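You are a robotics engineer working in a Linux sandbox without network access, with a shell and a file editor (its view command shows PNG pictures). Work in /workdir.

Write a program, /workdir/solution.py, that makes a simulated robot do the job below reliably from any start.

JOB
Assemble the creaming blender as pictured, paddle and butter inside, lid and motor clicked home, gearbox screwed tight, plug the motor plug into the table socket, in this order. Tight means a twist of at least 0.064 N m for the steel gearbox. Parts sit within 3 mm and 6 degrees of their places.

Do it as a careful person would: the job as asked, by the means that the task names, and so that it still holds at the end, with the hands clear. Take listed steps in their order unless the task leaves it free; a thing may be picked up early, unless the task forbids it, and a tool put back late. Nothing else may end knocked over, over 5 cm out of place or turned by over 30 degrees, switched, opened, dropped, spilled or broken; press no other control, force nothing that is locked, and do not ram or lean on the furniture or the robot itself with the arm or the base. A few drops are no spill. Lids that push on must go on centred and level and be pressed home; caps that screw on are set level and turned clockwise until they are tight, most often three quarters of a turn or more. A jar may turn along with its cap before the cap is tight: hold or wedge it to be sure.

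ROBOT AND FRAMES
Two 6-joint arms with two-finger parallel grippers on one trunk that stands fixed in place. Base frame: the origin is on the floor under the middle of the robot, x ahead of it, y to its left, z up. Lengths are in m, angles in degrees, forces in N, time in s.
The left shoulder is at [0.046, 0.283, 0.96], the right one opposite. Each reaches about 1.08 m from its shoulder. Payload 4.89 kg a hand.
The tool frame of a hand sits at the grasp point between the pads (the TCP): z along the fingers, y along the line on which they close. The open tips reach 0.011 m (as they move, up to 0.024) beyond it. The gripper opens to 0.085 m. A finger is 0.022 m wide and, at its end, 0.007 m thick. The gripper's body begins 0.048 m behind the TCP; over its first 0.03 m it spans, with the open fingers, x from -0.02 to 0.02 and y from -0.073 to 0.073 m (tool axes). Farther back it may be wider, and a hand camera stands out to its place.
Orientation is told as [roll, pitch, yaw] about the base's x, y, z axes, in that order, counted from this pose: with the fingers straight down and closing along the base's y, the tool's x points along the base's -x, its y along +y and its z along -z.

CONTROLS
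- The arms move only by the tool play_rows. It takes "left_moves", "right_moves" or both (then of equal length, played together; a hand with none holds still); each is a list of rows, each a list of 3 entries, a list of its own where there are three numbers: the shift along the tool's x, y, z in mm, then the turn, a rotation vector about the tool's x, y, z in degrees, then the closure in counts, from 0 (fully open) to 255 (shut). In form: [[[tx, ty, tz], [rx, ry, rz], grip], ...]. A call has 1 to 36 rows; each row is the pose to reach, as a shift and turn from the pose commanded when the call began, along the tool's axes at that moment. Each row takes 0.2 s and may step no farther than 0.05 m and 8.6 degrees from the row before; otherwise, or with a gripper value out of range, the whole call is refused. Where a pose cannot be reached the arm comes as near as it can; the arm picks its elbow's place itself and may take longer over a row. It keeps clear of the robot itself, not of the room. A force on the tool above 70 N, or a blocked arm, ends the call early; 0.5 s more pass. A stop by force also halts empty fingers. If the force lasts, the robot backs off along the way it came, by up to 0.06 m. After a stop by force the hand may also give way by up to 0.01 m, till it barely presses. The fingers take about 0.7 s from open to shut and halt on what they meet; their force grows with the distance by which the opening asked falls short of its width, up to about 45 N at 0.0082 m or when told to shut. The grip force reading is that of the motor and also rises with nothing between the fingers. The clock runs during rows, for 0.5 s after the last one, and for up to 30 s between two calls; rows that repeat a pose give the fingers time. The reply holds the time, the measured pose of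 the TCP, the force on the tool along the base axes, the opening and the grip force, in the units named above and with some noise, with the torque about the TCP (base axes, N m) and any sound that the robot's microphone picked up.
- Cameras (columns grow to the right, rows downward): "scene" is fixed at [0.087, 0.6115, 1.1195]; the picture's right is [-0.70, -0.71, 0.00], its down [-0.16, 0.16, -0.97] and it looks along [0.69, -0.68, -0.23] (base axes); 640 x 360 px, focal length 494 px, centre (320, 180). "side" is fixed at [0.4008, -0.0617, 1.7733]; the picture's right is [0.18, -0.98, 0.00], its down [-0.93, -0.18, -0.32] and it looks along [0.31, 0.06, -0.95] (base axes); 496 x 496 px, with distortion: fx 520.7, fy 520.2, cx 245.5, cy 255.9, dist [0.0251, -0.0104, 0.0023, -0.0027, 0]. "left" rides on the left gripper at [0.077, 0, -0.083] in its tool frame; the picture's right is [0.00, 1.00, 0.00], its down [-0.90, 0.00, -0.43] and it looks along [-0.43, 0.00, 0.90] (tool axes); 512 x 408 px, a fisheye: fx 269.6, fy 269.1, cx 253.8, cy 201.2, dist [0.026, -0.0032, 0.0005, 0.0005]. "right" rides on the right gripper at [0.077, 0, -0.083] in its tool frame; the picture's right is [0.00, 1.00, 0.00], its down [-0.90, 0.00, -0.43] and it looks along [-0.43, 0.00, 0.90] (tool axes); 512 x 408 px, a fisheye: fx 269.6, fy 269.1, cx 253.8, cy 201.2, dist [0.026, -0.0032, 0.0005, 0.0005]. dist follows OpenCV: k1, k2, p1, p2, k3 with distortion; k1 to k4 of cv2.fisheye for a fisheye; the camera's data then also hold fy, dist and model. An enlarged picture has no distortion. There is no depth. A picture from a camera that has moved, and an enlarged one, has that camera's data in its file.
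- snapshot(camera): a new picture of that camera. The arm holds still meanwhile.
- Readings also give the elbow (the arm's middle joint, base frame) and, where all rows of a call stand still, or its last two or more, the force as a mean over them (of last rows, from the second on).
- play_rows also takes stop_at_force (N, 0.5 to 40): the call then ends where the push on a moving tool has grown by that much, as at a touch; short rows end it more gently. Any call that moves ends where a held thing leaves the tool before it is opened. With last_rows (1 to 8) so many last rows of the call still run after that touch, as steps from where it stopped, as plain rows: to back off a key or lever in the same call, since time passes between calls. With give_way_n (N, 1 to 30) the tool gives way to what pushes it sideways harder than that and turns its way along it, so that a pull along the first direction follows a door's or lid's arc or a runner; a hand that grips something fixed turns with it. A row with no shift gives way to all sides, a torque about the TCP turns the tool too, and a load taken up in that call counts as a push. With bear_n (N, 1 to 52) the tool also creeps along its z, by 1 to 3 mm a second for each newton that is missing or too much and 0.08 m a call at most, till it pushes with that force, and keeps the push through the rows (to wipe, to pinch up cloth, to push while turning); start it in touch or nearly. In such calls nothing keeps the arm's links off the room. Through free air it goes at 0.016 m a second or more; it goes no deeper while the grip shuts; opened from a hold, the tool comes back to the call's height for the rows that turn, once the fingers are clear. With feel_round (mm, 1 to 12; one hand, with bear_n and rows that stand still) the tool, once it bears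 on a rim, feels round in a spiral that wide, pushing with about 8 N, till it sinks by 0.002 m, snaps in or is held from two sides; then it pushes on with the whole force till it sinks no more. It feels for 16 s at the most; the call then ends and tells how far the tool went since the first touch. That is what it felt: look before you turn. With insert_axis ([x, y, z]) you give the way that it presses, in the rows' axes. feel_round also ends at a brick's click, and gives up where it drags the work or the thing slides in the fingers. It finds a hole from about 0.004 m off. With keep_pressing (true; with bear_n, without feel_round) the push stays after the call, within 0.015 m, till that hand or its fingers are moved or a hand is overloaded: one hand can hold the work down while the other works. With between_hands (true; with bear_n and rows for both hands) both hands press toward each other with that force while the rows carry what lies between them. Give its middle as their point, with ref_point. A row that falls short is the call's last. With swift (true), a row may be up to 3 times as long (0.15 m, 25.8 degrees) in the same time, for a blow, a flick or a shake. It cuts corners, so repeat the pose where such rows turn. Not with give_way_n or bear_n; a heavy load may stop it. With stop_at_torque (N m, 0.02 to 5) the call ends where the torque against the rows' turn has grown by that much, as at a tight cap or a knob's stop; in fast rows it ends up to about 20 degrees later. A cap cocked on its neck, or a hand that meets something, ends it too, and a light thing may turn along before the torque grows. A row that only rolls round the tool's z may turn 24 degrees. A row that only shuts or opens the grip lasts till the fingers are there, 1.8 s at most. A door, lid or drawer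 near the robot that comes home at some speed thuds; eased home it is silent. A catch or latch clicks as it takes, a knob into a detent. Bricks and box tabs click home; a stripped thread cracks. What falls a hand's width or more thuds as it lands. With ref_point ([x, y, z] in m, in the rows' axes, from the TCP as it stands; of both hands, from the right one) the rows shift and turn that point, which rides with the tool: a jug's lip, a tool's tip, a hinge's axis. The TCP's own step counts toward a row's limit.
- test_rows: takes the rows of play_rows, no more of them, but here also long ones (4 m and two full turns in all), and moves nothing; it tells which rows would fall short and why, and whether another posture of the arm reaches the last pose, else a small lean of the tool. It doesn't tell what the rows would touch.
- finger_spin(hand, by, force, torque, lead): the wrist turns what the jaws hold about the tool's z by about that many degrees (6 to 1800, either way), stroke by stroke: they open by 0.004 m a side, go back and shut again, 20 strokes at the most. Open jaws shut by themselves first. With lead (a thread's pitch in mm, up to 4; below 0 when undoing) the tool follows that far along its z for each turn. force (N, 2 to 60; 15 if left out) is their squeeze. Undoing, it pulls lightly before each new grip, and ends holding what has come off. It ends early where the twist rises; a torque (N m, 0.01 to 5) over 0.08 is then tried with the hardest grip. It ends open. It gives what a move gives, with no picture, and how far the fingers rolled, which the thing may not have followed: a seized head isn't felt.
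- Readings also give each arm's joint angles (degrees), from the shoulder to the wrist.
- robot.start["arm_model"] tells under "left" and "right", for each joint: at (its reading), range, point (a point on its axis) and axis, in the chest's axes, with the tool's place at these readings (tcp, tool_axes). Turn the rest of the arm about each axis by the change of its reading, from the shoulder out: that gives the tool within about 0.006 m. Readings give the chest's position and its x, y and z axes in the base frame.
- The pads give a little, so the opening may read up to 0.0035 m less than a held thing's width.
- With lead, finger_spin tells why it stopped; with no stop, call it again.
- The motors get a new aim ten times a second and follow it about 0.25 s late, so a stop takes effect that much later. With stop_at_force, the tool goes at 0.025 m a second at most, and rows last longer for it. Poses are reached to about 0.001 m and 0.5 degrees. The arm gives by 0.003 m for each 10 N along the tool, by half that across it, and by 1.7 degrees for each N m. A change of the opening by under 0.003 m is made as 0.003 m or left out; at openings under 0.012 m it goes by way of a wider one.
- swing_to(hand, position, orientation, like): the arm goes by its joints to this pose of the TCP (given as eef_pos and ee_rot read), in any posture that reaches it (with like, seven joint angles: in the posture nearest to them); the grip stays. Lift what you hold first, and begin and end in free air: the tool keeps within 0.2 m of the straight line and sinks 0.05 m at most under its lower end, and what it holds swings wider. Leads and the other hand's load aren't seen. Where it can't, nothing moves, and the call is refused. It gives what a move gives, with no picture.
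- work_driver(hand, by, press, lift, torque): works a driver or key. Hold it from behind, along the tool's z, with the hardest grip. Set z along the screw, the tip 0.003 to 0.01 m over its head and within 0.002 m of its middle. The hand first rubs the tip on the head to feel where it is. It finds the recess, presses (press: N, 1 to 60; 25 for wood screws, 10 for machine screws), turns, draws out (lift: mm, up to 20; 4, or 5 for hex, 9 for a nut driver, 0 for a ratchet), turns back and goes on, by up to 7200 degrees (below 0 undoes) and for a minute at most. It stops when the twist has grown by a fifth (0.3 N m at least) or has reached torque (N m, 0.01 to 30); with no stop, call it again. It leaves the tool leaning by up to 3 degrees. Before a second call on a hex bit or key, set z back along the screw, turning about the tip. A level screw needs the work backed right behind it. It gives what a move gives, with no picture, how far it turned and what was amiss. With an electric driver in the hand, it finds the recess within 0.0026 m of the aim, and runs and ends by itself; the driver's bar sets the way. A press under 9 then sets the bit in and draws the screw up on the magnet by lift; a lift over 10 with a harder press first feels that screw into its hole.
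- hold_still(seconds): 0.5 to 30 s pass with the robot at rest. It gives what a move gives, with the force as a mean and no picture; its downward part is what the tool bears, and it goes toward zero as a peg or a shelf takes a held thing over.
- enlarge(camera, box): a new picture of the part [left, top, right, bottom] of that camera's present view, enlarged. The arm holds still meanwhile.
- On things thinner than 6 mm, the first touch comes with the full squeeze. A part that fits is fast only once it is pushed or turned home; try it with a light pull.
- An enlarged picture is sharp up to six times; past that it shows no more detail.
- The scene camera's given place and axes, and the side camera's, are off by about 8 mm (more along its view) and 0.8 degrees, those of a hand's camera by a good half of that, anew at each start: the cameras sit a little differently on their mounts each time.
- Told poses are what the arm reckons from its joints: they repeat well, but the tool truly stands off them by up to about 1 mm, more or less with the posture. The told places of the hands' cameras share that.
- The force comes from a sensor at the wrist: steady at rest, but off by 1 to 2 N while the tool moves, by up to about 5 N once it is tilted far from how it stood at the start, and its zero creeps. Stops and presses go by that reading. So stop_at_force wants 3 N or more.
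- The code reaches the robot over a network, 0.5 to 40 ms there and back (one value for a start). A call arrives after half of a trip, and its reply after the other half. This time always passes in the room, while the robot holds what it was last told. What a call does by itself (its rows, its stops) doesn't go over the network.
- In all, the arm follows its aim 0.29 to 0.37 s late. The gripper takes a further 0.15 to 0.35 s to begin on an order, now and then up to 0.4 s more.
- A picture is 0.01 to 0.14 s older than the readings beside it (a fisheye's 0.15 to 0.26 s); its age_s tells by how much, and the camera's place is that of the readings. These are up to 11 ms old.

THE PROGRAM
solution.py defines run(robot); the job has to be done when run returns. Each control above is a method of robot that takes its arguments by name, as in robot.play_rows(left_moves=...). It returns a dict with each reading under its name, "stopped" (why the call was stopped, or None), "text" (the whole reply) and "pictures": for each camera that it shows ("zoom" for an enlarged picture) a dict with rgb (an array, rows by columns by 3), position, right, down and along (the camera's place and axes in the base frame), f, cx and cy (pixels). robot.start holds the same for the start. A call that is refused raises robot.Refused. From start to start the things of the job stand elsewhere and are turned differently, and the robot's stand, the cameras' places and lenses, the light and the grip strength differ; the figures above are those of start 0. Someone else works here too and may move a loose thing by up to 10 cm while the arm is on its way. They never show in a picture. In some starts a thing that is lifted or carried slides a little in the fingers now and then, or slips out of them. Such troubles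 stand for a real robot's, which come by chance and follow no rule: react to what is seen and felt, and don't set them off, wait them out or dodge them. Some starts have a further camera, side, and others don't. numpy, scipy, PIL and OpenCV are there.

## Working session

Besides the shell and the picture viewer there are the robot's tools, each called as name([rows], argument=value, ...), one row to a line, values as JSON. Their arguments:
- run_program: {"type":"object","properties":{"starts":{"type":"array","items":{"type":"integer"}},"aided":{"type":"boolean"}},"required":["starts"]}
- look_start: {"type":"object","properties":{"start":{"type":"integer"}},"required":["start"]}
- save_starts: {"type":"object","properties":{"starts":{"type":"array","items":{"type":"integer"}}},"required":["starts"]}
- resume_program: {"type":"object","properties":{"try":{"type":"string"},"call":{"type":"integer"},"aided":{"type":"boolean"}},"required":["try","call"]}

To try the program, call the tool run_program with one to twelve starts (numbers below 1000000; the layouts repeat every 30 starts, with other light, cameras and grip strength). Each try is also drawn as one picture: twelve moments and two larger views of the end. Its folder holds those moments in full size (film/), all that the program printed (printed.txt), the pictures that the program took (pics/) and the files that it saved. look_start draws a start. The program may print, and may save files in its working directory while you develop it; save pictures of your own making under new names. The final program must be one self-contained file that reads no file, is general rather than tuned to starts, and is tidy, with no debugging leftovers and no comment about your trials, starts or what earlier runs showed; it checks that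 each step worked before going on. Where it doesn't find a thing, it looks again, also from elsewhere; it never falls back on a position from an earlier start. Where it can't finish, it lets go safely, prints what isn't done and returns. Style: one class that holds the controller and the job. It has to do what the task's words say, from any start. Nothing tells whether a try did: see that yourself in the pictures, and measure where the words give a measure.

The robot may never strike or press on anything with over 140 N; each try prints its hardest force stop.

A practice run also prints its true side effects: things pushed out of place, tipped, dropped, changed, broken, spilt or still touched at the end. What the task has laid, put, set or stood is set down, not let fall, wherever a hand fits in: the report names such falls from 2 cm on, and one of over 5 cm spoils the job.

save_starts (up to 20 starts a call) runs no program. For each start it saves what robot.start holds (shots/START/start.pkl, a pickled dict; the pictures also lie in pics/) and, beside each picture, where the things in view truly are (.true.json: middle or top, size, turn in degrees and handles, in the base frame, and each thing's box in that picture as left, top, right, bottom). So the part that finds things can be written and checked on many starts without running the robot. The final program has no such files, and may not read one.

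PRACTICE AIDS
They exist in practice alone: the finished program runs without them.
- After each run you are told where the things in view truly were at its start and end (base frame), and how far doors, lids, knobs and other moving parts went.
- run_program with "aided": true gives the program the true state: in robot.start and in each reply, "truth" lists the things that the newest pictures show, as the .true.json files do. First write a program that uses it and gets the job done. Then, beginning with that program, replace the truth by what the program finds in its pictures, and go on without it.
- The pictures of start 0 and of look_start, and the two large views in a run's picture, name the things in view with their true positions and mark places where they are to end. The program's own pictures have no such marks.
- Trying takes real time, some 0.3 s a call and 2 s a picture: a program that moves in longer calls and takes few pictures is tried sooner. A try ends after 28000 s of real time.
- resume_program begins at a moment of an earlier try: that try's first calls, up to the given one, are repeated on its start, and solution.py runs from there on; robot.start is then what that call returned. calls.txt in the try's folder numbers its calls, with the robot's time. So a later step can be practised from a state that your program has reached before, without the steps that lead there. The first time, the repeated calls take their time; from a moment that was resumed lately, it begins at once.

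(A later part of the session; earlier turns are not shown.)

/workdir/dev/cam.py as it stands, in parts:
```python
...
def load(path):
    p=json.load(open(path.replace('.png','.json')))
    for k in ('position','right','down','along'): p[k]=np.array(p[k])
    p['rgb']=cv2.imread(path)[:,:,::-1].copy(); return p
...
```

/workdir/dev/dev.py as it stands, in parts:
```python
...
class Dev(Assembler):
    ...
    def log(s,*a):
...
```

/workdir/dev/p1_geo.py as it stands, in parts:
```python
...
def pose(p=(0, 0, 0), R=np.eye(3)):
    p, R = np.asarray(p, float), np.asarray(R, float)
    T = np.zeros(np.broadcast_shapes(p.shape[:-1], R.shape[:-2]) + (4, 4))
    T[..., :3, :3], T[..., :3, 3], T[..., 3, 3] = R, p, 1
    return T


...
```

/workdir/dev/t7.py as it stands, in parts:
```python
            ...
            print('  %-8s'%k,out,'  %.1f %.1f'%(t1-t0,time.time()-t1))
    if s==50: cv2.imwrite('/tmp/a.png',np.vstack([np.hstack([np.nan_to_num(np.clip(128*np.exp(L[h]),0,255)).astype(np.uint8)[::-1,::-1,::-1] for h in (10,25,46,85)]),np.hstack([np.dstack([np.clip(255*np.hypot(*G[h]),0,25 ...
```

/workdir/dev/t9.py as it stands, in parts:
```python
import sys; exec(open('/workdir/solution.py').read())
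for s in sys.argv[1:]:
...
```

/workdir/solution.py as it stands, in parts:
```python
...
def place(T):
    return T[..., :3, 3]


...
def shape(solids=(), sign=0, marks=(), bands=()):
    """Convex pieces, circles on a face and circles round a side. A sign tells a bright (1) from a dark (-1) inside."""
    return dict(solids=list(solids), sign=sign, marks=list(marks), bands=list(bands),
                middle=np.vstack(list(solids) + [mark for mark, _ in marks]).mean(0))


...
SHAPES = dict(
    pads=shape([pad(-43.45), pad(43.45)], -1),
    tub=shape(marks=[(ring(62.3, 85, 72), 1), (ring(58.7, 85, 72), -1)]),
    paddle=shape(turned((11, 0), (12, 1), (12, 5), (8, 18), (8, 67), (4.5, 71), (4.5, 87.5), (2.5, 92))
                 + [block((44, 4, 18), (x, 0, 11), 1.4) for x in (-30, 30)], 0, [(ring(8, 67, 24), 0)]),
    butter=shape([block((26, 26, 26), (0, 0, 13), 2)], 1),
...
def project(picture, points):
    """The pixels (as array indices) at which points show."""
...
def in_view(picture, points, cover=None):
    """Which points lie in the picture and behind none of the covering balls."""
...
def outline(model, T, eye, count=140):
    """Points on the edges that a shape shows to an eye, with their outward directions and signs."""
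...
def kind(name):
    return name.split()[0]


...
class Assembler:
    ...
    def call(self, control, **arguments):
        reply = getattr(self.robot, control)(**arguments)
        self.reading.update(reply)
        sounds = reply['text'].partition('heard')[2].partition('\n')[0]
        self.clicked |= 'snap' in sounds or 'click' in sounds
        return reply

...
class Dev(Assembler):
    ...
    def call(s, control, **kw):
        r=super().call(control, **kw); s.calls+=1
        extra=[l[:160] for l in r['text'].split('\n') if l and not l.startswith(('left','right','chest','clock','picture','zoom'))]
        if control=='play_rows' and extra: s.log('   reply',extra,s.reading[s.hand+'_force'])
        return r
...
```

run_program(starts=[61,62,63,64,65,66], aided=true)

```text
start 61: the program ran to its end; ended at 459 s after 234 calls; force stops 0; side effects: butter cube broken; picture: runs/012_start61/film.png
truly, at the start (base frame, m): round creaming tub middle [0.856, 0.022, 0.782], turned -78.0 degrees; creaming paddle middle [0.699, -0.113, 0.786], turned -169.0 degrees; butter cube middle [0.685, 0.258, 0.757], turned -75.0 degrees; butter cube middle [0.695, 0.205, 0.757], turned -84.0 degrees; creaming tub lid middle [0.911, 0.327, 0.757], turned 91.0 degrees; steel gearbox middle [0.812, 0.209, 0.763], turned -24.0 degrees; blender motor middle [0.684, 0.046, 0.766], turned 25.0 degrees; motor plug middle [0.697, -0.18, 0.749], turned -90.0 degrees; table socket middle [0.846, -0.245, 0.784], turned -90.0 degrees; butter plate middle [0.69, 0.232, 0.744], turned -80.0 degrees; brownie middle [0.73, 0.38, 0.752], turned -96.0 degrees; motor cord middle [0.815, -0.224, 0.749]
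truly, at the end (base frame, m): round creaming tub middle [0.855, 0.021, 0.782], turned -83.0 degrees; creaming paddle middle [0.855, 0.022, 0.792], turned -164.0 degrees; butter cube middle [0.86, -0.004, 0.759], turned -149.0 degrees; butter cube middle [0.848, 0.046, 0.759], turned -73.0 degrees; creaming tub lid middle [0.855, 0.021, 0.832], turned 37.0 degrees; steel gearbox middle [0.855, 0.021, 0.852], turned 142.0 degrees; blender motor middle [0.855, 0.021, 0.954], turned 157.0 degrees; motor plug middle [0.827, -0.245, 0.784], turned -90.0 degrees; table socket middle [0.846, -0.245, 0.784], turned -90.0 degrees; pink cake box right front ear middle [0.661, 0.551, 0.741], turned to -0.0 degrees (shut 90.0, open 0.0); brownie middle [0.73, 0.38, 0.752], turned -96.0 degrees; pink cake box right inner wall middle [0.733, 0.474, 0.741], turned to 0.0 degrees (shut 90.0, open 0.0); pink cake box right wall top middle [0.733, 0.505, 0.741], turned to -0.0 degrees (shut 90.0, open 0.0); pink cake box right outer wall middle [0.733, 0.537, 0.741], turned to -0.0 degrees (shut 90.0, open 0.0); butter plate middle [0.69, 0.232, 0.744], turned -80.0 degrees
truly, parts that move: pink cake box right inner wall turns from 90 (shut) to 0 (open) degrees: 0 at the start, 0 to 0 on the way, 0 at the end; pink cake box right wall top turns from 90 (shut) to 0 (open) degrees: -0 at the start, -0 to -0 on the way, -0 at the end; pink cake box right outer wall turns from 90 (shut) to 0 (open) degrees: -0 at the start, -0 to -0 on the way, -0 at the end; pink cake box right front ear turns from 90 (shut) to 0 (open) degrees: -0 at the start, -0 to -0 on the way, -0 at the end; pink cake box right back ear turns from 90 (shut) to 0 (open) degrees: 0 at the start, 0 to 0 on the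 way, 0 at the end; pink cake box right lid wing turns from 90 (shut) to 0 (open) degrees: 0 at the start, 0 to 0 on the way, 0 at the end
Could not add the first butter cube: the butter 1 lies askew in the fingers.
Could not add the first butter cube: the butter 1 lies askew in the fingers.
Could not add the second butter cube: no grip on the butter 2 is within reach.
The blender is assembled and plugged in.

start 62: the program ran to its end; ended at 396 s after 213 calls; force stops 0; side effects: butter cube broken; picture: runs/012_start62/film.png
truly, at the start (base frame, m): round creaming tub middle [0.743, 0.064, 0.782], turned 134.0 degrees; creaming paddle middle [1.045, 0.181, 0.786], turned 171.0 degrees; butter cube middle [0.86, 0.298, 0.757], turned -121.0 degrees; butter cube middle [0.828, 0.254, 0.757], turned -130.0 degrees; creaming tub lid middle [0.934, 0.011, 0.757], turned -17.0 degrees; steel gearbox middle [0.661, 0.142, 0.763], turned 137.0 degrees; blender motor middle [0.733, 0.25, 0.766], turned 12.0 degrees; motor plug middle [0.578, 0.016, 0.749], turned -135.0 degrees; table socket middle [0.637, -0.135, 0.784], turned -135.0 degrees; motor holder middle [0.764, -0.099, 0.75], turned -135.0 degrees; motor cord middle [0.597, 0.117, 0.737]
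truly, at the end (base frame, m): round creaming tub middle [0.743, 0.063, 0.782], turned 134.0 degrees; creaming paddle middle [0.743, 0.063, 0.792], turned 160.0 degrees; butter cube middle [0.734, 0.038, 0.759], turned -110.0 degrees; butter cube middle [0.83, 0.253, 0.757], turned -129.0 degrees; creaming tub lid middle [0.934, 0.011, 0.757], turned -17.0 degrees; steel gearbox middle [0.661, 0.142, 0.763], turned 137.0 degrees; blender motor middle [0.733, 0.25, 0.766], turned 12.0 degrees; motor plug middle [0.578, 0.016, 0.749], turned -135.0 degrees; table socket middle [0.637, -0.135, 0.784], turned -135.0 degrees
truly, parts that move: pink cake box right inner wall turns from 90 (shut) to 0 (open) degrees: 0 at the start, 0 to 0 on the way, 0 at the end; pink cake box right wall top turns from 90 (shut) to 0 (open) degrees: -0 at the start, -0 to -0 on the way, -0 at the end; pink cake box right lid wing turns from 90 (shut) to 0 (open) degrees: 0 at the start, 0 to 0 on the way, 0 at the end; pink cake box right back ear turns from 90 (shut) to 0 (open) degrees: 0 at the start, 0 to 0 on the way, 0 at the end; pink cake box right outer wall turns from 90 (shut) to 0 (open) degrees: -0 at the start, -0 to -0 on the way, -0 at the end; pink cake box right front ear turns from 90 (shut) to 0 (open) degrees: -0 at the start, -0 to -0 on the way, -0 at the end
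Could not add the first butter cube: the butter 1 lies askew in the fingers.
Could not add the first butter cube: the butter 1 lies askew in the fingers.
Could not add the second butter cube: the butter 2 lies askew in the fingers.
Could not add the second butter cube: the butter 2 lies askew in the fingers.
Could not add the second butter cube: the butter 2 lies askew in the fingers.
Could not add the second butter cube: the butter 2 lies askew in the fingers.
Could not add the second butter cube: the butter 2 lies askew in the fingers.
Not done: add the second butter cube; click the lid on; set the gearbox on; screw the gearbox tight; click the motor in; plug the motor in

start 63: the program ran to its end; ended at 278 s after 151 calls; force stops 0; side effects: butter cube broken; butter cube broken; picture: runs/012_start63/film.png
truly, at the start (base frame, m): round creaming tub middle [0.757, -0.006, 0.782], turned 103.0 degrees; creaming paddle middle [0.824, 0.143, 0.786], turned 107.0 degrees; butter cube middle [0.671, 0.264, 0.757], turned -80.0 degrees; butter cube middle [0.676, 0.21, 0.757], turned -89.0 degrees; creaming tub lid middle [0.955, 0.232, 0.757], turned -68.0 degrees; steel gearbox middle [0.625, -0.043, 0.763], turned 136.0 degrees; blender motor middle [0.979, 0.005, 0.765], turned 120.0 degrees; motor plug middle [0.697, -0.18, 0.749], turned -90.0 degrees; table socket middle [0.846, -0.245, 0.784], turned -90.0 degrees; butter plate middle [0.673, 0.237, 0.744], turned -85.0 degrees; motor cord middle [0.826, -0.203, 0.752]; brownie middle [0.73, 0.38, 0.752], turned -96.0 degrees
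truly, at the end (base frame, m): round creaming tub middle [0.757, -0.006, 0.782], turned 103.0 degrees; creaming paddle middle [0.757, -0.006, 0.792], turned 100.0 degrees; butter cube middle [0.67, 0.264, 0.757], turned -81.0 degrees; butter cube middle [0.676, 0.209, 0.757], turned -90.0 degrees; creaming tub lid middle [0.955, 0.232, 0.757], turned -68.0 degrees; steel gearbox middle [0.625, -0.043, 0.763], turned 136.0 degrees; blender motor middle [0.979, 0.005, 0.765], turned 120.0 degrees; motor plug middle [0.697, -0.18, 0.749], turned -90.0 degrees; table socket middle [0.846, -0.245, 0.784], turned -90.0 degrees; pink cake box right front ear middle [0.661, 0.551, 0.741], turned to -0.0 degrees (shut 90.0, open 0.0); brownie middle [0.73, 0.38, 0.752], turned -96.0 degrees; pink cake box right inner wall middle [0.733, 0.474, 0.741], turned to 0.0 degrees (shut 90.0, open 0.0); butter plate middle [0.673, 0.237, 0.744], turned -85.0 degrees; pink cake box right wall top middle [0.733, 0.505, 0.741], turned to -0.0 degrees (shut 90.0, open 0.0); pink cake box right outer wall middle [0.733, 0.537, 0.741], turned to -0.0 degrees (shut 90.0, open 0.0)
truly, parts that move: pink cake box right inner wall turns from 90 (shut) to 0 (open) degrees: 0 at the start, 0 to 0 on the way, 0 at the end; pink cake box right wall top turns from 90 (shut) to 0 (open) degrees: -0 at the start, -0 to -0 on the way, -0 at the end; pink cake box right outer wall turns from 90 (shut) to 0 (open) degrees: -0 at the start, -0 to -0 on the way, -0 at the end; pink cake box right front ear turns from 90 (shut) to 0 (open) degrees: -0 at the start, -0 to -0 on the way, -0 at the end; pink cake box right back ear turns from 90 (shut) to 0 (open) degrees: 0 at the start, 0 to 0 on the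 way, 0 at the end
Could not add the first butter cube: the butter 1 lies askew in the fingers.
Could not add the first butter cube: the butter 1 lies askew in the fingers.
Could not add the first butter cube: the butter 1 lies askew in the fingers.
Could not add the first butter cube: the butter 1 lies askew in the fingers.
Could not add the first butter cube: the butter 1 is not in the tub.
Not done: add the first butter cube; add the second butter cube; click the lid on; set the gearbox on; screw the gearbox tight; click the motor in; plug the motor in

start 64: the program ran to its end; ended at 650 s after 330 calls; force stops 0; side effects: butter cube broken; picture: runs/012_start64/film.png
truly, at the start (base frame, m): round creaming tub middle [0.791, 0.095, 0.782], turned 179.0 degrees; creaming paddle middle [0.654, -0.031, 0.786], turned 158.0 degrees; butter cube middle [0.7, 0.3, 0.757], turned -85.0 degrees; butter cube middle [0.7, 0.246, 0.757], turned -94.0 degrees; creaming tub lid middle [0.96, 0.231, 0.757], turned -178.0 degrees; steel gearbox middle [0.966, 0.059, 0.763], turned 164.0 degrees; blender motor middle [0.856, -0.055, 0.838], turned -86.0 degrees; motor plug middle [0.647, -0.12, 0.749], turned -86.0 degrees; table socket middle [0.846, -0.195, 0.784], turned -90.0 degrees; butter plate middle [0.7, 0.273, 0.744], turned -90.0 degrees; motor cord middle [0.81, -0.172, 0.785]; brownie middle [0.73, 0.43, 0.752], turned -96.0 degrees
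truly, at the end (base frame, m): round creaming tub middle [0.788, 0.095, 0.782], turned 171.0 degrees; creaming paddle middle [0.788, 0.094, 0.792], turned 167.0 degrees; butter cube middle [0.783, 0.069, 0.759], turned -99.0 degrees; butter cube middle [0.799, 0.134, 0.757], turned -19.0 degrees; creaming tub lid middle [0.788, 0.095, 0.832], turned 164.0 degrees; steel gearbox middle [0.788, 0.095, 0.852], turned -18.0 degrees; blender motor middle [0.788, 0.095, 0.954], turned -76.0 degrees; motor plug middle [0.827, -0.195, 0.784], turned -90.0 degrees; table socket middle [0.846, -0.195, 0.784], turned -90.0 degrees; brownie middle [0.73, 0.43, 0.752], turned -96.0 degrees; pink cake box right front ear middle [0.661, 0.601, 0.741], turned to -0.0 degrees (shut 90.0, open 0.0); butter plate middle [0.7, 0.273, 0.744], turned -90.0 degrees; pink cake box right inner wall middle [0.733, 0.524, 0.741], turned to 0.0 degrees (shut 90.0, open 0.0); pink cake box right wall top middle [0.733, 0.555, 0.741], turned to -0.0 degrees (shut 90.0, open 0.0)
truly, parts that move: pink cake box right inner wall turns from 90 (shut) to 0 (open) degrees: 0 at the start, 0 to 0 on the way, 0 at the end; pink cake box right wall top turns from 90 (shut) to 0 (open) degrees: -0 at the start, -0 to -0 on the way, -0 at the end; pink cake box right front ear turns from 90 (shut) to 0 (open) degrees: -0 at the start, -0 to -0 on the way, -0 at the end; pink cake box right outer wall turns from 90 (shut) to 0 (open) degrees: -0 at the start, -0 to -0 on the way, -0 at the end; pink cake box right back ear turns from 90 (shut) to 0 (open) degrees: 0 at the start, 0 to 0 on the way, 0 at the end; pink cake box right lid wing turns from 90 (shut) to 0 (open) degrees: 0 at the start, 0 to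 0 on the way, 0 at the end
Could not find the parts: not found: paddle.
Could not add the first butter cube: the butter 1 is not in the fingers.
Could not add the first butter cube: the butter 1 is not in the fingers.
Could not set the gearbox on: the left hand was stopped: stopped in row 5 (left hand): the held thing left the tool; the commanded pose is now the measured one.
Could not set the gearbox on: the gearbox lies askew in the fingers.
Could not set the gearbox on: the left hand was stopped: stopped in row 6 (left hand): the held thing left the tool; the commanded pose is now the measured one.
Could not set the gearbox on: the gearbox lies askew in the fingers.
The blender is assembled and plugged in.

start 65: the program ran to its end; ended at 642 s after 302 calls; force stops 0; side effects: butter cube broken; picture: runs/012_start65/film.png
truly, at the start (base frame, m): round creaming tub middle [0.925, 0.031, 0.782], turned 84.0 degrees; creaming paddle middle [0.643, -0.031, 0.786], turned 83.0 degrees; butter cube middle [0.72, 0.236, 0.757], turned -80.0 degrees; butter cube middle [0.725, 0.182, 0.757], turned -89.0 degrees; creaming tub lid middle [0.856, 0.231, 0.757], turned -85.0 degrees; steel gearbox middle [0.745, -0.105, 0.763], turned 42.0 degrees; blender motor middle [0.73, 0.07, 0.766], turned 148.0 degrees; motor plug middle [0.662, -0.172, 0.749], turned -96.0 degrees; table socket middle [0.846, -0.245, 0.784], turned -90.0 degrees; motor cord middle [0.755, -0.168, 0.749]
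truly, at the end (base frame, m): round creaming tub middle [0.825, -0.008, 0.782], turned 24.0 degrees; creaming paddle middle [0.825, -0.008, 0.792], turned 90.0 degrees; butter cube middle [0.849, -0.008, 0.759], turned -89.0 degrees; butter cube middle [0.797, -0.007, 0.759], turned -2.0 degrees; creaming tub lid middle [0.973, 0.054, 0.757], turned -122.0 degrees; steel gearbox middle [0.745, -0.105, 0.763], turned 42.0 degrees; blender motor middle [0.73, 0.068, 0.766], turned -109.0 degrees; motor plug middle [0.662, -0.172, 0.749], turned -96.0 degrees; table socket middle [0.846, -0.245, 0.784], turned -90.0 degrees; pink cake box right front ear middle [0.661, 0.551, 0.741], turned to -0.0 degrees (shut 90.0, open 0.0); brownie middle [0.73, 0.38, 0.752], turned -96.0 degrees; pink cake box right inner wall middle [0.733, 0.474, 0.741], turned to 0.0 degrees (shut 90.0, open 0.0); pink cake box right wall top middle [0.733, 0.505, 0.741], turned to -0.0 degrees (shut 90.0, open 0.0); pink cake box right outer wall middle [0.733, 0.537, 0.741], turned to -0.0 degrees (shut 90.0, open 0.0)
truly, parts that move: pink cake box right inner wall turns from 90 (shut) to 0 (open) degrees: 0 at the start, 0 to 0 on the way, 0 at the end; pink cake box right wall top turns from 90 (shut) to 0 (open) degrees: -0 at the start, -0 to -0 on the way, -0 at the end; pink cake box right outer wall turns from 90 (shut) to 0 (open) degrees: -0 at the start, -0 to -0 on the way, -0 at the end; pink cake box right front ear turns from 90 (shut) to 0 (open) degrees: -0 at the start, -0 to -0 on the way, -0 at the end; pink cake box right back ear turns from 90 (shut) to 0 (open) degrees: 0 at the start, 0 to 0 on the way, 0 at the end; pink cake box right lid wing turns from 90 (shut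) to 0 (open) degrees: 0 at the start, 0 to 0 on the way, 0 at the end
Could not add the first butter cube: the butter 1 lies askew in the fingers.
Could not add the first butter cube: the butter 1 lies askew in the fingers.
Could not click the lid on: the lid slipped out of the fingers.
Could not click the lid on: the lid was not found.
Could not click the lid on: the lid was not found.
Could not click the lid on: the lid was not found.
Could not click the lid on: the lid was not found.
Not done: click the lid on; set the gearbox on; screw the gearbox tight; click the motor in; plug the motor in

start 66: the program ran to its end; ended at 300 s after 141 calls; force stops 0; side effects: none; picture: runs/012_start66/film.png
truly, at the start (base frame, m): round creaming tub middle [0.827, 0.026, 0.782], turned -90.0 degrees; creaming paddle middle [0.632, 0.189, 0.786], turned -59.0 degrees; butter cube middle [0.809, 0.283, 0.757], turned -120.0 degrees; butter cube middle [0.778, 0.239, 0.757], turned -129.0 degrees; creaming tub lid middle [0.962, 0.203, 0.757], turned -93.0 degrees; steel gearbox middle [0.998, 0.006, 0.763], turned 100.0 degrees; blender motor middle [0.642, -0.105, 0.766], turned 108.0 degrees; motor plug middle [0.688, -0.226, 0.749], turned -90.0 degrees; table socket middle [0.846, -0.245, 0.784], turned -90.0 degrees; brownie middle [0.73, 0.38, 0.752], turned -96.0 degrees; pink cake box right inner wall middle [0.733, 0.474, 0.741], turned to 0.0 degrees (shut 90.0, open 0.0); butter plate middle [0.794, 0.261, 0.744], turned -125.0 degrees; pink cake box right wall top middle [0.733, 0.505, 0.741], turned to -0.0 degrees (shut 90.0, open 0.0); pink cake box right outer wall middle [0.733, 0.537, 0.741], turned to -0.0 degrees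 (shut 90.0, open 0.0); pink cake box right front ear middle [0.661, 0.551, 0.741], turned to -0.0 degrees (shut 90.0, open 0.0); pink cake box right back ear middle [0.804, 0.551, 0.741], turned to 0.0 degrees (shut 90.0, open 0.0)
truly, at the end (base frame, m): round creaming tub middle [0.824, 0.024, 0.782], turned -89.0 degrees; creaming paddle middle [0.824, 0.024, 0.792], turned -69.0 degrees; butter cube middle [0.799, 0.015, 0.759], turned 110.0 degrees; butter cube middle [0.848, 0.033, 0.759], turned -160.0 degrees; creaming tub lid middle [0.824, 0.024, 0.832], turned -103.0 degrees; steel gearbox middle [1.032, 0.009, 0.763], turned 58.0 degrees; blender motor middle [0.642, -0.105, 0.766], turned 108.0 degrees; motor plug middle [0.688, -0.226, 0.749], turned -90.0 degrees; table socket middle [0.846, -0.245, 0.784], turned -90.0 degrees; pink cake box right front ear middle [0.661, 0.551, 0.741], turned to -0.0 degrees (shut 90.0, open 0.0); brownie middle [0.73, 0.38, 0.752], turned -96.0 degrees; pink cake box right inner wall middle [0.733, 0.474, 0.741], turned to 0.0 degrees (shut 90.0, open 0.0); pink cake box right wall top middle [0.733, 0.505, 0.741], turned to -0.0 degrees (shut 90.0, open 0.0); pink cake box right outer wall middle [0.733, 0.537, 0.741], turned to -0.0 degrees (shut 90.0, open 0.0)
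truly, parts that move: pink cake box right inner wall turns from 90 (shut) to 0 (open) degrees: 0 at the start, 0 to 0 on the way, 0 at the end; pink cake box right wall top turns from 90 (shut) to 0 (open) degrees: -0 at the start, -0 to -0 on the way, -0 at the end; pink cake box right outer wall turns from 90 (shut) to 0 (open) degrees: -0 at the start, -0 to -0 on the way, -0 at the end; pink cake box right front ear turns from 90 (shut) to 0 (open) degrees: -0 at the start, -0 to -0 on the way, -0 at the end; pink cake box right back ear turns from 90 (shut) to 0 (open) degrees: 0 at the start, 0 to 0 on the way, 0 at the end; pink cake box right lid wing turns from 90 (shut) to 0 (open) degrees: 0 at the start, 0 to 0 on the way, 0 at the end
Could not set the gearbox on: the right hand was stopped: stopped in row 6 (right hand): the held thing left the tool; the commanded pose is now the measured one.
Could not set the gearbox on: the gearbox lies askew in the fingers.
Could not set the gearbox on: the gearbox was lost on the way.
Could not set the gearbox on: no grip on the gearbox is within reach.
Could not set the gearbox on: no grip on the gearbox is within reach.
Not done: set the gearbox on; screw the gearbox tight; click the motor in; plug the motor in
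```

```bash
cd /workdir; cat > dev/lg.sh <<'E'
#!/bin/bash
# lg.sh RUN [from-step] [to-step]
f=$(ls -d /workdir/runs/*$1* | tail -1)/log.txt
awk -v a=${2:-1} -v b=${3:-99} '/=== step/{s=$5} s>=a && s<=b' $f | sed -E "s/reply \[.stopped in row ([0-9]+) \((left|right) hand\): the force on the tool changed[^]]*\]/touchstop \1/; s/; the commanded pose[^]]*//; s/RuntimeError//; s/ +/ /g; s/\[ /[/g; s/-0\. /0 /g; s/array//; s/ [0-9]+s / /" | uniq | cut -c1-170
E
chmod +x dev/lg.sh; dev/lg.sh 012_start61 3 4; echo; dev/lg.sh 012_start63 3 4; echo; dev/lg.sh 012_start64 3 4
```

```text
#38 === step 3 add the first butter cube
#38 grip butter 1 1.45 ('left', ([2., 36., 99., 135., 90., -73.]), 0)
#40 measure butter 1 q 0.97 moved [1.4 -0.5 -0.6] [0. 0. 0.1] ERR [1.3 0.2 0.2] tilt 0.0/0
#43 reply ['stopped in row 3 (left hand): the held thing left the tool] [1.1, -1.1, 0.0]
#43 grasp butter 1 0.026 0.1
#47 measure paddle q 0.60 moved [-1.5 0.3 0.3] [0 0 -0.1] ERR [-0.7 0.3 -0.6] tilt 0.0/0
#49 held butter 1 q 0.21 moved [6.7 -0.9 -3.3] [-0.2 3.9 -0.4] ERR [154.2 -163.8 105. ] tilt 4.0/0
#49 !!! ('the butter 1 lies askew in the fingers')
#51 measure paddle q 0.59 moved [0.2 -0.1 0.3] [0 0 -0.] ERR [-0.5 0.2 -0.3] tilt 0.0/0
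#53 held butter 1 q 0.21 moved [6.1 -0.9 -3.1] [-0.2 4.6 -0.4] ERR [154.1 -163.4 104.6] tilt 4.7/0
#53 !!! ('the butter 1 lies askew in the fingers')
#56 held butter 1 q 0.20 moved [-4.8 -0.2 -4.3] [0 2.2 -0.2] ERR [2.6 -5.2 44.2] tilt 2.2/0
#80 survey 12
#80 detect tub [0.51 0.09]
#80 detect socket [0.41 0.03 0.04 0.03 0.03]
#80 detect holder [0.38 0.21 0.16 0.16 0.14 0.19 0.21 0.2 0.22 0.16 0.16 0.14 0.17 0.11 0.25 0.22 0.14 0.1 0.15 0.16 0.1 0.14 0.21 0.2 ]
#80 detect lid [0.43 0.43 0.16 0.14]
#80 detect gearbox [0.52 0.32]
#80 detect motor [0.64 0.22 0.12]
#80 detect plug [0.59 0.46]
#80 detect butter 1 [0.44 0.58]
#80 detect butter 2 [0.44 0.18 0.11]
#80 grip butter 1 1.45 ('left', ([8., 39., 93., 132., 90., 104.]), 0)
#82 measure butter 1 q 0.92 moved [0.3 -0.2 -0.4] [0 0. -0.6] ERR [-0.2 0.4 0.7] tilt 0.0/0
#85 grasp butter 1 0.0248 5.6
#88 measure paddle q 0.59 moved [0.6 -2.1 0.1] [0 0 0.] ERR [-0.3 -0.2 -0.1] tilt 0.0/0
#90 held butter 1 q 0.67 moved [1.3 1.6 -0.1] [1.2 4.8 0.8] ERR [-1.6 -1.3 0.4] tilt 5.3/1
#90 measure paddle q 0.60 moved [0. 0. 0.2] [0 0 -0.1] ERR [-0.3 -0.2 0. ] tilt 0.0/0
#92 held butter 1 q 0.53 moved [-4.7 -0.8 4.7] [-0.1 -4.6 -0.2] ERR [-2.1 3.8 -4.2] tilt 4.6/5
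#92 measure paddle q 0.58 moved [0. -0.2 0.1] [0 0 0.1] ERR [-0.3 -0.4 0.2] tilt 0.0/0
#94 held butter 1 q 0.67 moved [5.1 0.8 -5.2] [0.4 3.5 0.4] ERR [-0.8 -1.2 0.9] tilt 3.2/1
#94 measure paddle q 0.59 moved [0.1 0.3 0 ] [0 0 -0.] ERR [-0.2 0 0.1] tilt 0.0/0
#96 held butter 1 q 0.53 moved [-5.2 -0.9 5. ] [-0.2 -4.9 0 ] ERR [-2.6 3.4 -3.5] tilt 4.6/4
#96 measure paddle q 0.59 moved [-0.2 -0.3 0 ] [0 0 0.] ERR [-0.4 -0.3 0.1] tilt 0.0/0
#99 touch butter 1 2.9
#103 measure butter 1 q 0.81 moved [2.2 -0.4 0.4] [0 0 -0.6] ERR [0 -0.5 0.5] tilt 0.0/0
#103 === step 4 add the second butter cube
#103 grip butter 2 inf None
#103 !!! ('no grip on the butter 2 is within reach')
#122 survey 12
#122 detect tub [0.5 0.09]
#122 detect socket [0.41 0.04 0.04 0.04 0.04]
#122 detect holder [0.38 0.18 0.16 0.2 0.16 0.15 0.19 0.17 0.22 0.19 0.15 0.14 0.22 0.12 0.2 0.14 0.2 0.14 0.21 0.19 0.15 0.14 0.15 0.15]
#122 detect lid [0.44 0.15 0.14 0.12]
#122 detect gearbox [0.51 0.32]
#122 detect motor [0.63 0.22 0.06]
#122 detect plug [0.56 0.45]
#122 detect butter 2 [0.44 0.16 0.18]
#122 grip butter 2 1.39 ('left', ([3., 36., 99., 135., 90., 17.]), 0)
#124 measure butter 2 q 0.72 moved [3.7 0.5 -0.2] [0. 0 0.6] ERR [1.9 1.1 0.1] tilt 0.0/0
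#127 grasp butter 2 0.0252 2.9
#130 measure paddle q 0.53 moved [1.2 -1. 0.3] [0. 0. -1.] ERR [0.1 0.4 -0.1] tilt 0.0/0
#132 held butter 2 q 0.69 moved [-5.1 0.5 9. ] [0 0.2 0.3] ERR [3.1 -6.8 -8.6] tilt 0.1/0
#132 measure paddle q 0.56 moved [0.4 -0.4 0.3] [0. 0. -0.] ERR [0.5 0. 0.2] tilt 0.0/0
#134 held butter 2 q 0.68 moved [-0.4 0.2 0.2] [-0.1 -0.1 0.1] ERR [2.9 -7. -8.7] tilt 0.2/0
#134 measure paddle q 0.56 moved [-0.1 0.4 0.2] [0. 0. 0.] ERR [0.3 0.4 0.4] tilt 0.0/0
#137 touch butter 2 2.3
#141 measure butter 2 q 0.46 moved [-1.9 0.3 -0.2] [0 0. 14.1] ERR [1.8 -1.6 0.2] tilt 0.0/0

#38 === step 3 add the first butter cube
#38 grip butter 1 1.36 ('left', ([2., 35., 101., 136., 90., -79.]), 0)
#40 measure butter 1 q 0.97 moved [0.1 -1. 0.9] [0. 0. -0.1] ERR [0.2 0 0.2] tilt 0.0/0
#43 reply ['stopped in row 3 (left hand): the held thing left the tool] [0.1, -0.1, 0.6]
#43 grasp butter 1 0.0259 0.0
#46 measure paddle q 0.59 moved [-0.5 0. 0.2] [0. 0. -0.] ERR [0.5 0.7 -1.1] tilt 0.0/0
#48 held butter 1 q 0.45 moved [-1.7 0.4 19.4] [0.2 -13.7 0. ] ERR [110.7 -210.2 82. ] tilt 13.9/0
#48 measure paddle q 0.58 moved [0 -0.2 0.4] [0. 0. 0.] ERR [0.5 0.5 -0.7] tilt 0.0/0
#50 held butter 1 q 0.38 moved [0.2 0.1 0. ] [0. 4.9 0.1] ERR [109.4 -210.9 101. ] tilt 5.1/0
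#50 measure paddle q 0.76 moved [0.2 0.1 0.5] [0. 0. -0.] ERR [0.8 0.6 -0.2] tilt 0.0/0
#52 held butter 1 q 0.34 moved [4. 0 0.2] [0 1.2 0.1] ERR [105.2 -210.9 102.6] tilt 1.3/0
#52 !!! ('the butter 1 lies askew in the fingers')
#54 measure paddle q 0.69 moved [-0.4 -0.1 0.2] [0. 0. -0.] ERR [0.4 0.5 0. ] tilt 0.0/0
#56 held butter 1 q 0.34 moved [4. 0. 0.1] [0 3.1 0.1] ERR [104.5 -211.3 102.6] tilt 2.8/0
#56 !!! ('the butter 1 lies askew in the fingers')
#58 held butter 1 q 0.27 moved [-1.7 0.1 0.1] [0. 1. 0.1] ERR [0.8 -1.9 39.7] tilt 1.0/0
#82 survey 12
#82 detect tub [0.62]
#82 detect socket [0.43 0.03 0.12 0.05]
#82 detect holder [0.55]
#82 detect lid [0.48 0.14 0.13]
#82 detect gearbox [0.59]
#82 detect motor [0.62 0.3 0.13]
#82 detect plug [0.68 0.51]
#82 detect butter 1 [0.55]
#82 detect butter 2 [0.67]
#82 grip butter 1 1.33 ('left', ([1., 35., 102., 136., 90., -81.]), 0)
#84 measure butter 1 q 0.62 moved [-0.7 -1.2 1.1] [0. 0. 1.3] ERR [-2. 0. -0.5] tilt 0.0/0
#87 grasp butter 1 0.0235 0.1
#90 measure paddle q 0.59 moved [1.3 -0.1 0.5] [0. 0. 0.1] ERR [0.8 0.5 -1.6] tilt 0.0/0
#92 held butter 1 q 0.45 moved [-0.1 0.5 16.5] [0.2 -15.7 0.1] ERR [109.2 -210.3 83.9] tilt 15.8/0
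#92 measure paddle q 0.58 moved [-0.3 0. 0.5] [0. 0. -0.] ERR [0.5 0.5 -1.1] tilt 0.0/0
#94 held butter 1 q 0.40 moved [-1.2 -0.1 -0.5] [-0.1 6.1 0.1] ERR [110.4 -210.6 101.2] tilt 6.0/0
#94 measure paddle q 0.79 moved [0.4 0.4 0.6] [0 0. -0.] ERR [0.8 0.9 -0.5] tilt 0.0/0
#96 held butter 1 q 0.36 moved [4.3 0.2 0.2] [0.1 2.6 0. ] ERR [105.4 -211. 102.2] tilt 2.8/0
#96 measure paddle q 0.68 moved [-0.3 -0.6 0.1] [0 0. 0.] ERR [0.6 0.3 -0.4] tilt 0.0/0
#98 held butter 1 q 0.29 moved [5. -0.2 0.2] [-0.1 -0.2 0. ] ERR [104.7 -211.8 102.1] tilt 0.4/0
#98 !!! ('the butter 1 lies askew in the fingers')
#100 measure paddle q 0.69 moved [0.2 0.3 0.2] [0. 0. -0.] ERR [0.7 0.6 -0.1] tilt 0.0/0
#102 held butter 1 q 0.29 moved [4.3 -0.1 0.6] [0 -1.5 0. ] ERR [104.9 -211.6 102.1] tilt 1.2/0
#102 !!! ('the butter 1 lies askew in the fingers')
#104 held butter 1 q 0.27 moved [4.9 -0.2 1.5] [-0.2 -5.9 0.1] ERR [-1.8 5.2 38.1] tilt 6.0/0
#128 survey 12
#128 detect tub [0.62]
#128 detect socket [0.44 0.04 0.14 0.04]
#128 detect holder [0.55]
#128 detect lid [0.5 0.14 0.13]
#128 detect gearbox [0.59]
#128 detect motor [0.63 0.31 0.16]
#128 detect plug [0.67 0.5 ]
#128 detect butter 1 [0.52 0.69]
#128 detect butter 2 [0.52 0.17]
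#128 grip butter 1 1.37 ('left', ([7., 37., 97., 134., 90., 97.]), 0)
#130 measure butter 1 q 0.95 moved [0.9 -0.2 0.9] [0 0. 0.7] ERR [0. 0.7 0.1] tilt 0.0/0
#133 reply ['stopped in row 3 (left hand): the held thing left the tool] [-0.4, -0.3, -0.1]
#133 grasp butter 1 0.0245 0.1
#136 measure paddle q 0.58 moved [1.4 0 0.5] [0 0. 0.1] ERR [0.8 0.6 -1.5] tilt 0.0/0
#138 held butter 1 q 0.37 moved [1.8 0.2 13.2] [0.1 -19.5 0.1] ERR [107.2 -210.7 87.8] tilt 19.5/0
#138 measure paddle q 0.58 moved [-0.2 -0.1 0.5] [0. 0. -0.1] ERR [0.6 0.5 -1.1] tilt 0.0/0
#140 held butter 1 q 0.37 moved [-6.7 0.3 -2.4] [0.2 4.1 -0.1] ERR [108.3 -203.6 104.2] tilt 3.0/0
#140 measure paddle q 0.77 moved [-0.1 0.4 0.7] [0 0. -0.] ERR [0.5 0.9 -0.3] tilt 0.0/0
#142 held butter 1 q 0.37 moved [-0.1 -0.4 0.3] [-0.2 1.7 0.2] ERR [108.5 -209.1 101.4] tilt 1.9/0
#142 measure paddle q 0.78 moved [0.5 -0.6 0.3] [0 0. 0.] ERR [1. 0.3 -0.1] tilt 0.0/0
#145 touchstop 11 [-0.4, 0.8, 0.7]
#145 touch butter 1 7.1
#149 measure butter 1 q 0.02 moved [0.2 0.5 0. ] [0. 0 -0.6] ERR [109.8 -209.4 1.9] tilt 0.0/0
#150 detect butter 1 []
#150 !!! ('the butter 1 is not in the tub')
#151 end

#74 === step 3 add the first butter cube
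#74 grip butter 1 1.35 ('left', ([4., 38., 94., 133., 90., 90.]), 0)
#76 measure butter 1 q 0.95 moved [-0.6 0.1 -0.4] [0 0 -0.2] ERR [-0.2 0.3 0.5] tilt 0.0/0
#79 reply ['stopped in row 3 (left hand): the held thing left the tool] [-0.4, 0.2, 0.2]
#79 grasp butter 1 0.0237 0.1
#82 measure paddle q 0.63 moved [-1.3 0.4 0.2] [0 0 -0.3] ERR [-0.3 1.6 -0.3] tilt 0.0/0
#84 held butter 1 q 0.10 moved [1.3 0.1 0.9] [0.1 -1.8 0 ] ERR [92.8 -123.7 101.6] tilt 1.6/0
#84 !!! ('the butter 1 is not in the fingers')
#103 survey 12
#103 detect tub [0.59]
#103 detect socket [0.4 0.11 0.08 0.13 0.06]
#103 detect holder [0.43 0.24 0.26 0.19]
#103 detect lid [0.49 0.15 0.12]
#103 detect gearbox [0.46 0.33 0.22 0.26]
#103 detect motor [0.12 0.12 0.68]
#103 detect plug [0.61 0.46]
#103 detect butter 1 [0.54]
#103 detect butter 2 [0.59]
#103 grip butter 1 1.35 ('left', ([4., 38., 95., 133., 90., 91.]), 0)
#105 measure butter 1 q 0.63 moved [-1.9 0.4 0.2] [0 0 -1.3] ERR [-2. 1.5 0.2] tilt 0.0/0
#108 grasp butter 1 0.0241 0.0
#111 measure paddle q 0.62 moved [-0.2 -0.8 0.2] [0 0 0.4] ERR [0 0.7 -0.4] tilt 0.0/0
#113 held butter 1 q 0.09 moved [2.6 0 -1. ] [0 0.2 0. ] ERR [95.3 -126.1 102.7] tilt 0.2/0
#113 !!! ('the butter 1 is not in the fingers')
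#132 survey 12
#132 detect tub [0.6]
#132 detect socket [0.4 0.11 0.08 0.13 0.09]
#132 detect holder [0.45 0.24 0.27 0.27]
#132 detect lid [0.47 0.15 0.16]
#132 detect gearbox [0.46 0.33 0.22 0.25]
#132 detect motor [0.11 0.12 0.67]
#132 detect plug [0.6 0.44]
#132 detect butter 1 [0.53 0.59]
#132 detect butter 2 [0.53 0.26]
#132 grip butter 1 1.37 ('left', ([-2., 37., 97., 134., 90., -87.]), 0)
#134 measure butter 1 q 0.98 moved [0.1 -1.3 -0.2] [0 0 0.4] ERR [0.4 -0.5 0.2] tilt 0.0/0
#137 grasp butter 1 0.0252 4.0
#140 measure paddle q 0.60 moved [0.5 -0.8 0.2] [0. 0 -0.5] ERR [0.7 0.6 -0.3] tilt 0.0/0
#142 held butter 1 q 0.60 moved [-5. -0.7 10.2] [0 0.9 0.6] ERR [-0.8 -5.1 -9. ] tilt 0.8/0
#142 measure paddle q 0.59 moved [-0.4 -0.2 -0.1] [0. 0 0.4] ERR [0.3 0.4 -0.5] tilt 0.0/0
#144 held butter 1 q 0.61 moved [-0.5 0.1 0.4] [-0.1 -1.2 -0.3] ERR [-0.5 -6. -10.1] tilt 1.2/1
#144 measure paddle q 0.59 moved [0. 0.3 0.1] [0. 0 -0.] ERR [0.4 0.7 -0.3] tilt 0.0/0
#147 touch butter 1 2.8
#151 measure butter 1 q 0.81 moved [0.2 0.8 0.4] [0 0 3.9] ERR [-0.1 -0.4 0. ] tilt 0.0/0
#151 === step 4 add the second butter cube
#151 grip butter 2 1.21 ('left', ([4., 37., 96., 133., 90., 0.]), 0)
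#153 measure butter 2 q 0.71 moved [2.6 -0.3 0.2] [0. 0 -0.6] ERR [2.1 0.1 0.2] tilt 0.0/0
#156 grasp butter 2 0.0252 3.9
#159 measure paddle q 0.60 moved [0.1 1. 0.3] [0 0 0.5] ERR [0.5 0.7 0 ] tilt 0.0/0
#161 held butter 2 q 0.71 moved [-4.4 1.1 8.1] [0.7 -1.6 0.5] ERR [-0.6 6.9 -8.4] tilt 1.8/1
#161 measure paddle q 0.60 moved [-0.6 0.1 0.1] [0 0 0.1] ERR [-0.1 0.8 0.1] tilt 0.0/0
#163 held butter 2 q 0.78 moved [-0.4 0.1 0.6] [-0.3 0.1 0. ] ERR [-0.5 7.1 -9.1] tilt 0.1/2
#163 measure paddle q 0.59 moved [-0.1 -0.1 0.1] [0 0 -0.1] ERR [-0.2 0.7 0.1] tilt 0.0/0
#166 touch butter 2 2.2
#170 measure butter 2 q 0.31 moved [1.5 2.8 -0.6] [0 0 -7.2] ERR [-2.3 -8.7 1.5] tilt 0.0/90
#171 detect butter 2 [0.83]
```

```bash
cd /workdir; sed -n 38,46p runs/012_start63/calls.txt | cut -c1-400; cat > dev/lk.py <<'E'
# lk.py RUN call[,call..] : draws looks with outlines
import sys,glob; exec(open('/workdir/solution.py').read())
out=[]
for run,calls in zip(sys.argv[1::2],sys.argv[2::2]):
    L=pickle.load(open(sorted(glob.glob('/workdir/runs/*'+run+'*'))[-1]+'/looks.pkl','rb'))
    for c in calls.split(','):
        ls=[l for l in L if l['call']==int(c)]; pic=ls[0]['pic']; S=400/max(pic['rgb'].shape[:2])
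        im=cv2.resize(pic['rgb'][...,::-1],None,fx=S,fy=S,interpolation=cv2.INTER_AREA); im=np.ascontiguousarray(np.clip(255*(im/255.)**0.8,0,255).astype(np.uint8))
        for l in ls:
            for T,col in((l['old'],(255,0,0)),(l['T'],(0,0,255))):
                p=outline(SHAPES[kind(l['name'])],T,place(pic['eye']),70)[0]; p=p[in_view(pic,p,l['cover'])]
                for u in project(pic,p): cv2.circle(im,tuple(np.round((u+.5)*S-.5).astype(int)),1,col,-1) if col[2] else cv2.circle(im,tuple(np.round((u+.5)*S-.5).astype(int)),0,col,-1)
        o=np.zeros((400,400,3),np.uint8); o[:im.shape[0],:im.shape[1]]=im; cv2.putText(o,f'{run[-3:]} #{c}',(4,16),0,.5,(0,255,0),1); out.append(o)
n=min(4,len(out)); out+=[out[0]*0]*(-len(out)%n)
cv2.imwrite('/tmp/a.png',np.vstack([np.hstack(out[i:i+n]) for i in range(0,len(out),n)]))
E
python3 dev/lk.py 012_start63 40,84,48 012_start61 90,92,132 012_start64 161,170
```

```text
38 79.8 s enlarge
39 83.7 s play_rows
40 83.7 s enlarge
41 85.1 s play_rows
42 88.4 s play_rows
43 90.5 s play_rows
44 92.4 s play_rows
45 97.2 s play_rows
46 97.2 s enlarge
```

View /tmp/a.png

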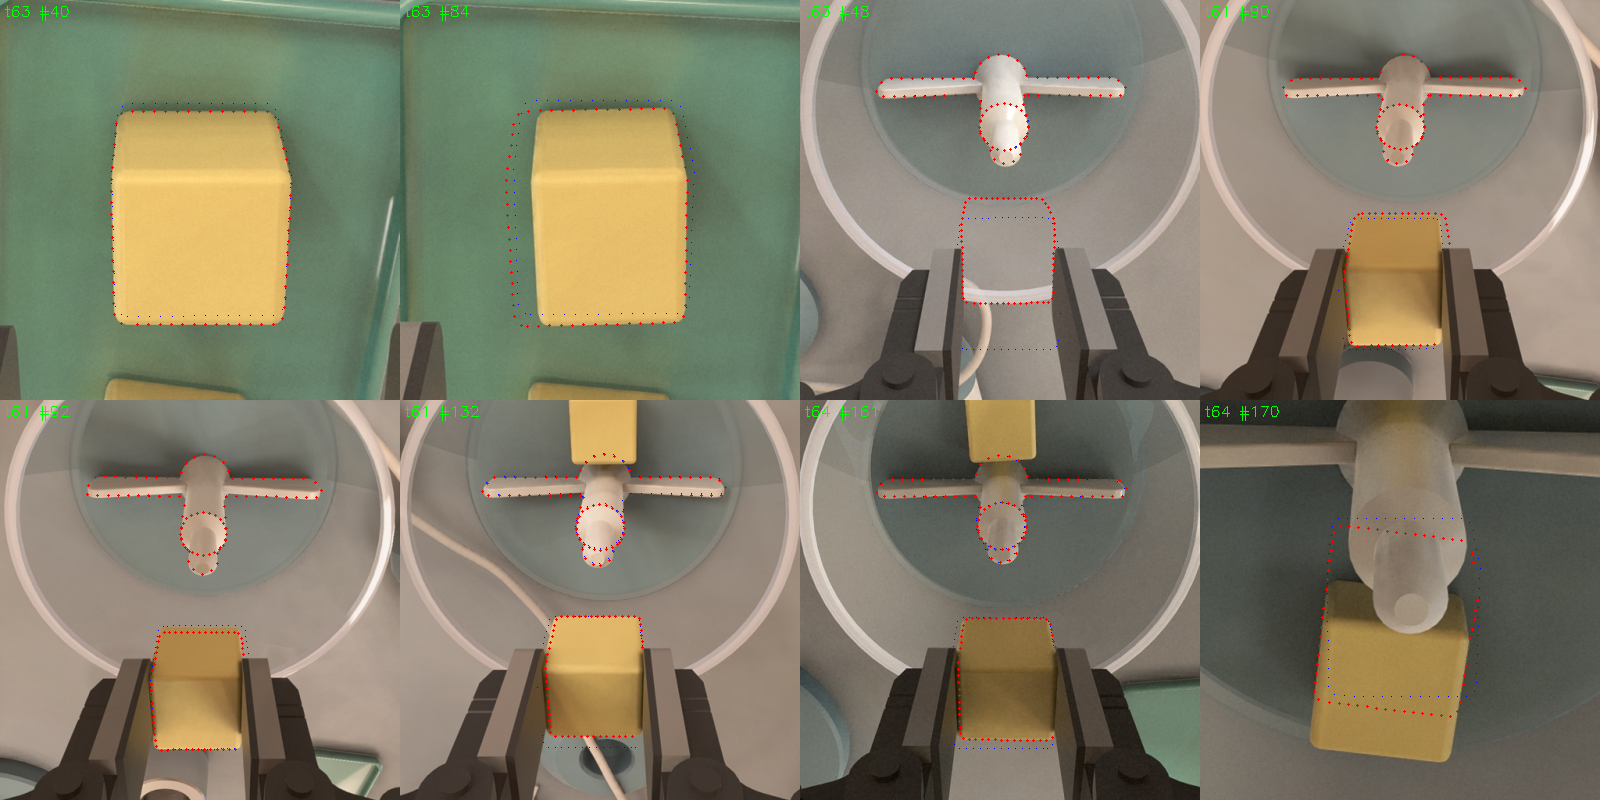

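```bash
cd /workdir; cat > solution.py <<'E'
def run(robot):
    def g(mm, n=3):
        c=round(255*(1-mm/85)); r=robot.play_rows(left_moves=[[[0,0,0],[0,0,0],c]]*n)
        print(mm,c,r['left_width'],r['left_grip_force'],(r['stopped'] or '')[:70],round(r['clock'],1))
    for w in (26.3,26,25.7,25.3,25,24.7,24.3,24,23.7,23.3):
        g(w+3.4); g(w)
E
```

```text
(no output)
```

resume_program(try="012_start63", call=42)

```text
start 63: the program ran to its end; ended at 116 s after 20 calls; force stops 0; side effects: butter cube broken; picture: runs/013_start63/film.png
truly, at the start (base frame, m): round creaming tub middle [0.757, -0.006, 0.782], turned 103.0 degrees; creaming paddle middle [0.824, 0.143, 0.786], turned 107.0 degrees; butter cube middle [0.671, 0.264, 0.757], turned -80.0 degrees; butter cube middle [0.676, 0.21, 0.757], turned -89.0 degrees; creaming tub lid middle [0.955, 0.232, 0.757], turned -68.0 degrees; steel gearbox middle [0.625, -0.043, 0.763], turned 136.0 degrees; blender motor middle [0.979, 0.005, 0.765], turned 120.0 degrees; motor plug middle [0.697, -0.18, 0.749], turned -90.0 degrees; table socket middle [0.846, -0.245, 0.784], turned -90.0 degrees; butter plate middle [0.673, 0.237, 0.744], turned -85.0 degrees; motor cord middle [0.826, -0.203, 0.752]; brownie middle [0.73, 0.38, 0.752], turned -96.0 degrees
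truly, at the end (base frame, m): round creaming tub middle [0.757, -0.006, 0.782], turned 103.0 degrees; creaming paddle middle [0.757, -0.006, 0.792], turned 100.0 degrees; butter cube middle [0.671, 0.264, 0.757], turned -81.0 degrees; butter cube middle [0.676, 0.21, 0.757], turned -89.0 degrees; creaming tub lid middle [0.955, 0.232, 0.757], turned -68.0 degrees; steel gearbox middle [0.625, -0.043, 0.763], turned 136.0 degrees; blender motor middle [0.979, 0.005, 0.765], turned 120.0 degrees; motor plug middle [0.697, -0.18, 0.749], turned -90.0 degrees; table socket middle [0.846, -0.245, 0.784], turned -90.0 degrees; butter plate middle [0.673, 0.237, 0.744], turned -85.0 degrees; brownie middle [0.73, 0.38, 0.752], turned -96.0 degrees; pink cake box right inner wall middle [0.733, 0.474, 0.741], turned to 0.0 degrees (shut 90.0, open 0.0); pink cake box right wall top middle [0.733, 0.505, 0.741], turned to -0.0 degrees (shut 90.0, open 0.0); pink cake box right outer wall middle [0.733, 0.537, 0.741], turned to -0.0 degrees (shut 90.0, open 0.0); pink cake box right front ear middle [0.661, 0.551, 0.741], turned to -0.0 degrees (shut 90.0, open 0.0); pink cake box right back ear middle [0.804, 0.551, 0.741], turned to 0.0 degrees (shut 90.0, open 0.0)
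truly, parts that move: pink cake box right inner wall turns from 90 (shut) to 0 (open) degrees: 0 at the start, 0 to 0 on the way, 0 at the end; pink cake box right wall top turns from 90 (shut) to 0 (open) degrees: -0 at the start, -0 to -0 on the way, -0 at the end; pink cake box right outer wall turns from 90 (shut) to 0 (open) degrees: -0 at the start, -0 to -0 on the way, -0 at the end; pink cake box right front ear turns from 90 (shut) to 0 (open) degrees: -0 at the start, -0 to -0 on the way, -0 at the end; pink cake box right back ear turns from 90 (shut) to 0 (open) degrees: 0 at the start, 0 to 0 on the way, 0 at the end
29.7 166 0.0293 0.2  90.1
26.3 176 0.0264 0.2  91.4
29.4 167 0.0293 0.0  92.7
26 177 0.0264 0.0  94.0
29.099999999999998 168 0.0293 0.0  95.3
25.7 178 0.0257 0.8  96.6
28.7 169 0.0283 0.0  97.9
25.3 179 0.0259 0.4  99.2
28.4 170 0.0288 0.1  100.5
25 180 0.0252 1.6  101.8
28.099999999999998 171 0.0283 0.1  103.1
24.7 181 0.0252 2.4  104.4
27.7 172 0.0281 0.0  105.7
24.3 182 0.0252 3.5  107.0
27.4 173 0.0281 0.0  108.3
24 183 0.0247 3.6  109.6
27.099999999999998 174 0.0276 0.0  110.9
23.7 184 0.024 0.1 stopped in row 3 (left hand): the held thing left the tool; the comman 113.0
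26.7 175 0.0269 0.1  114.3
23.3 185 0.024 0.0  115.6
```

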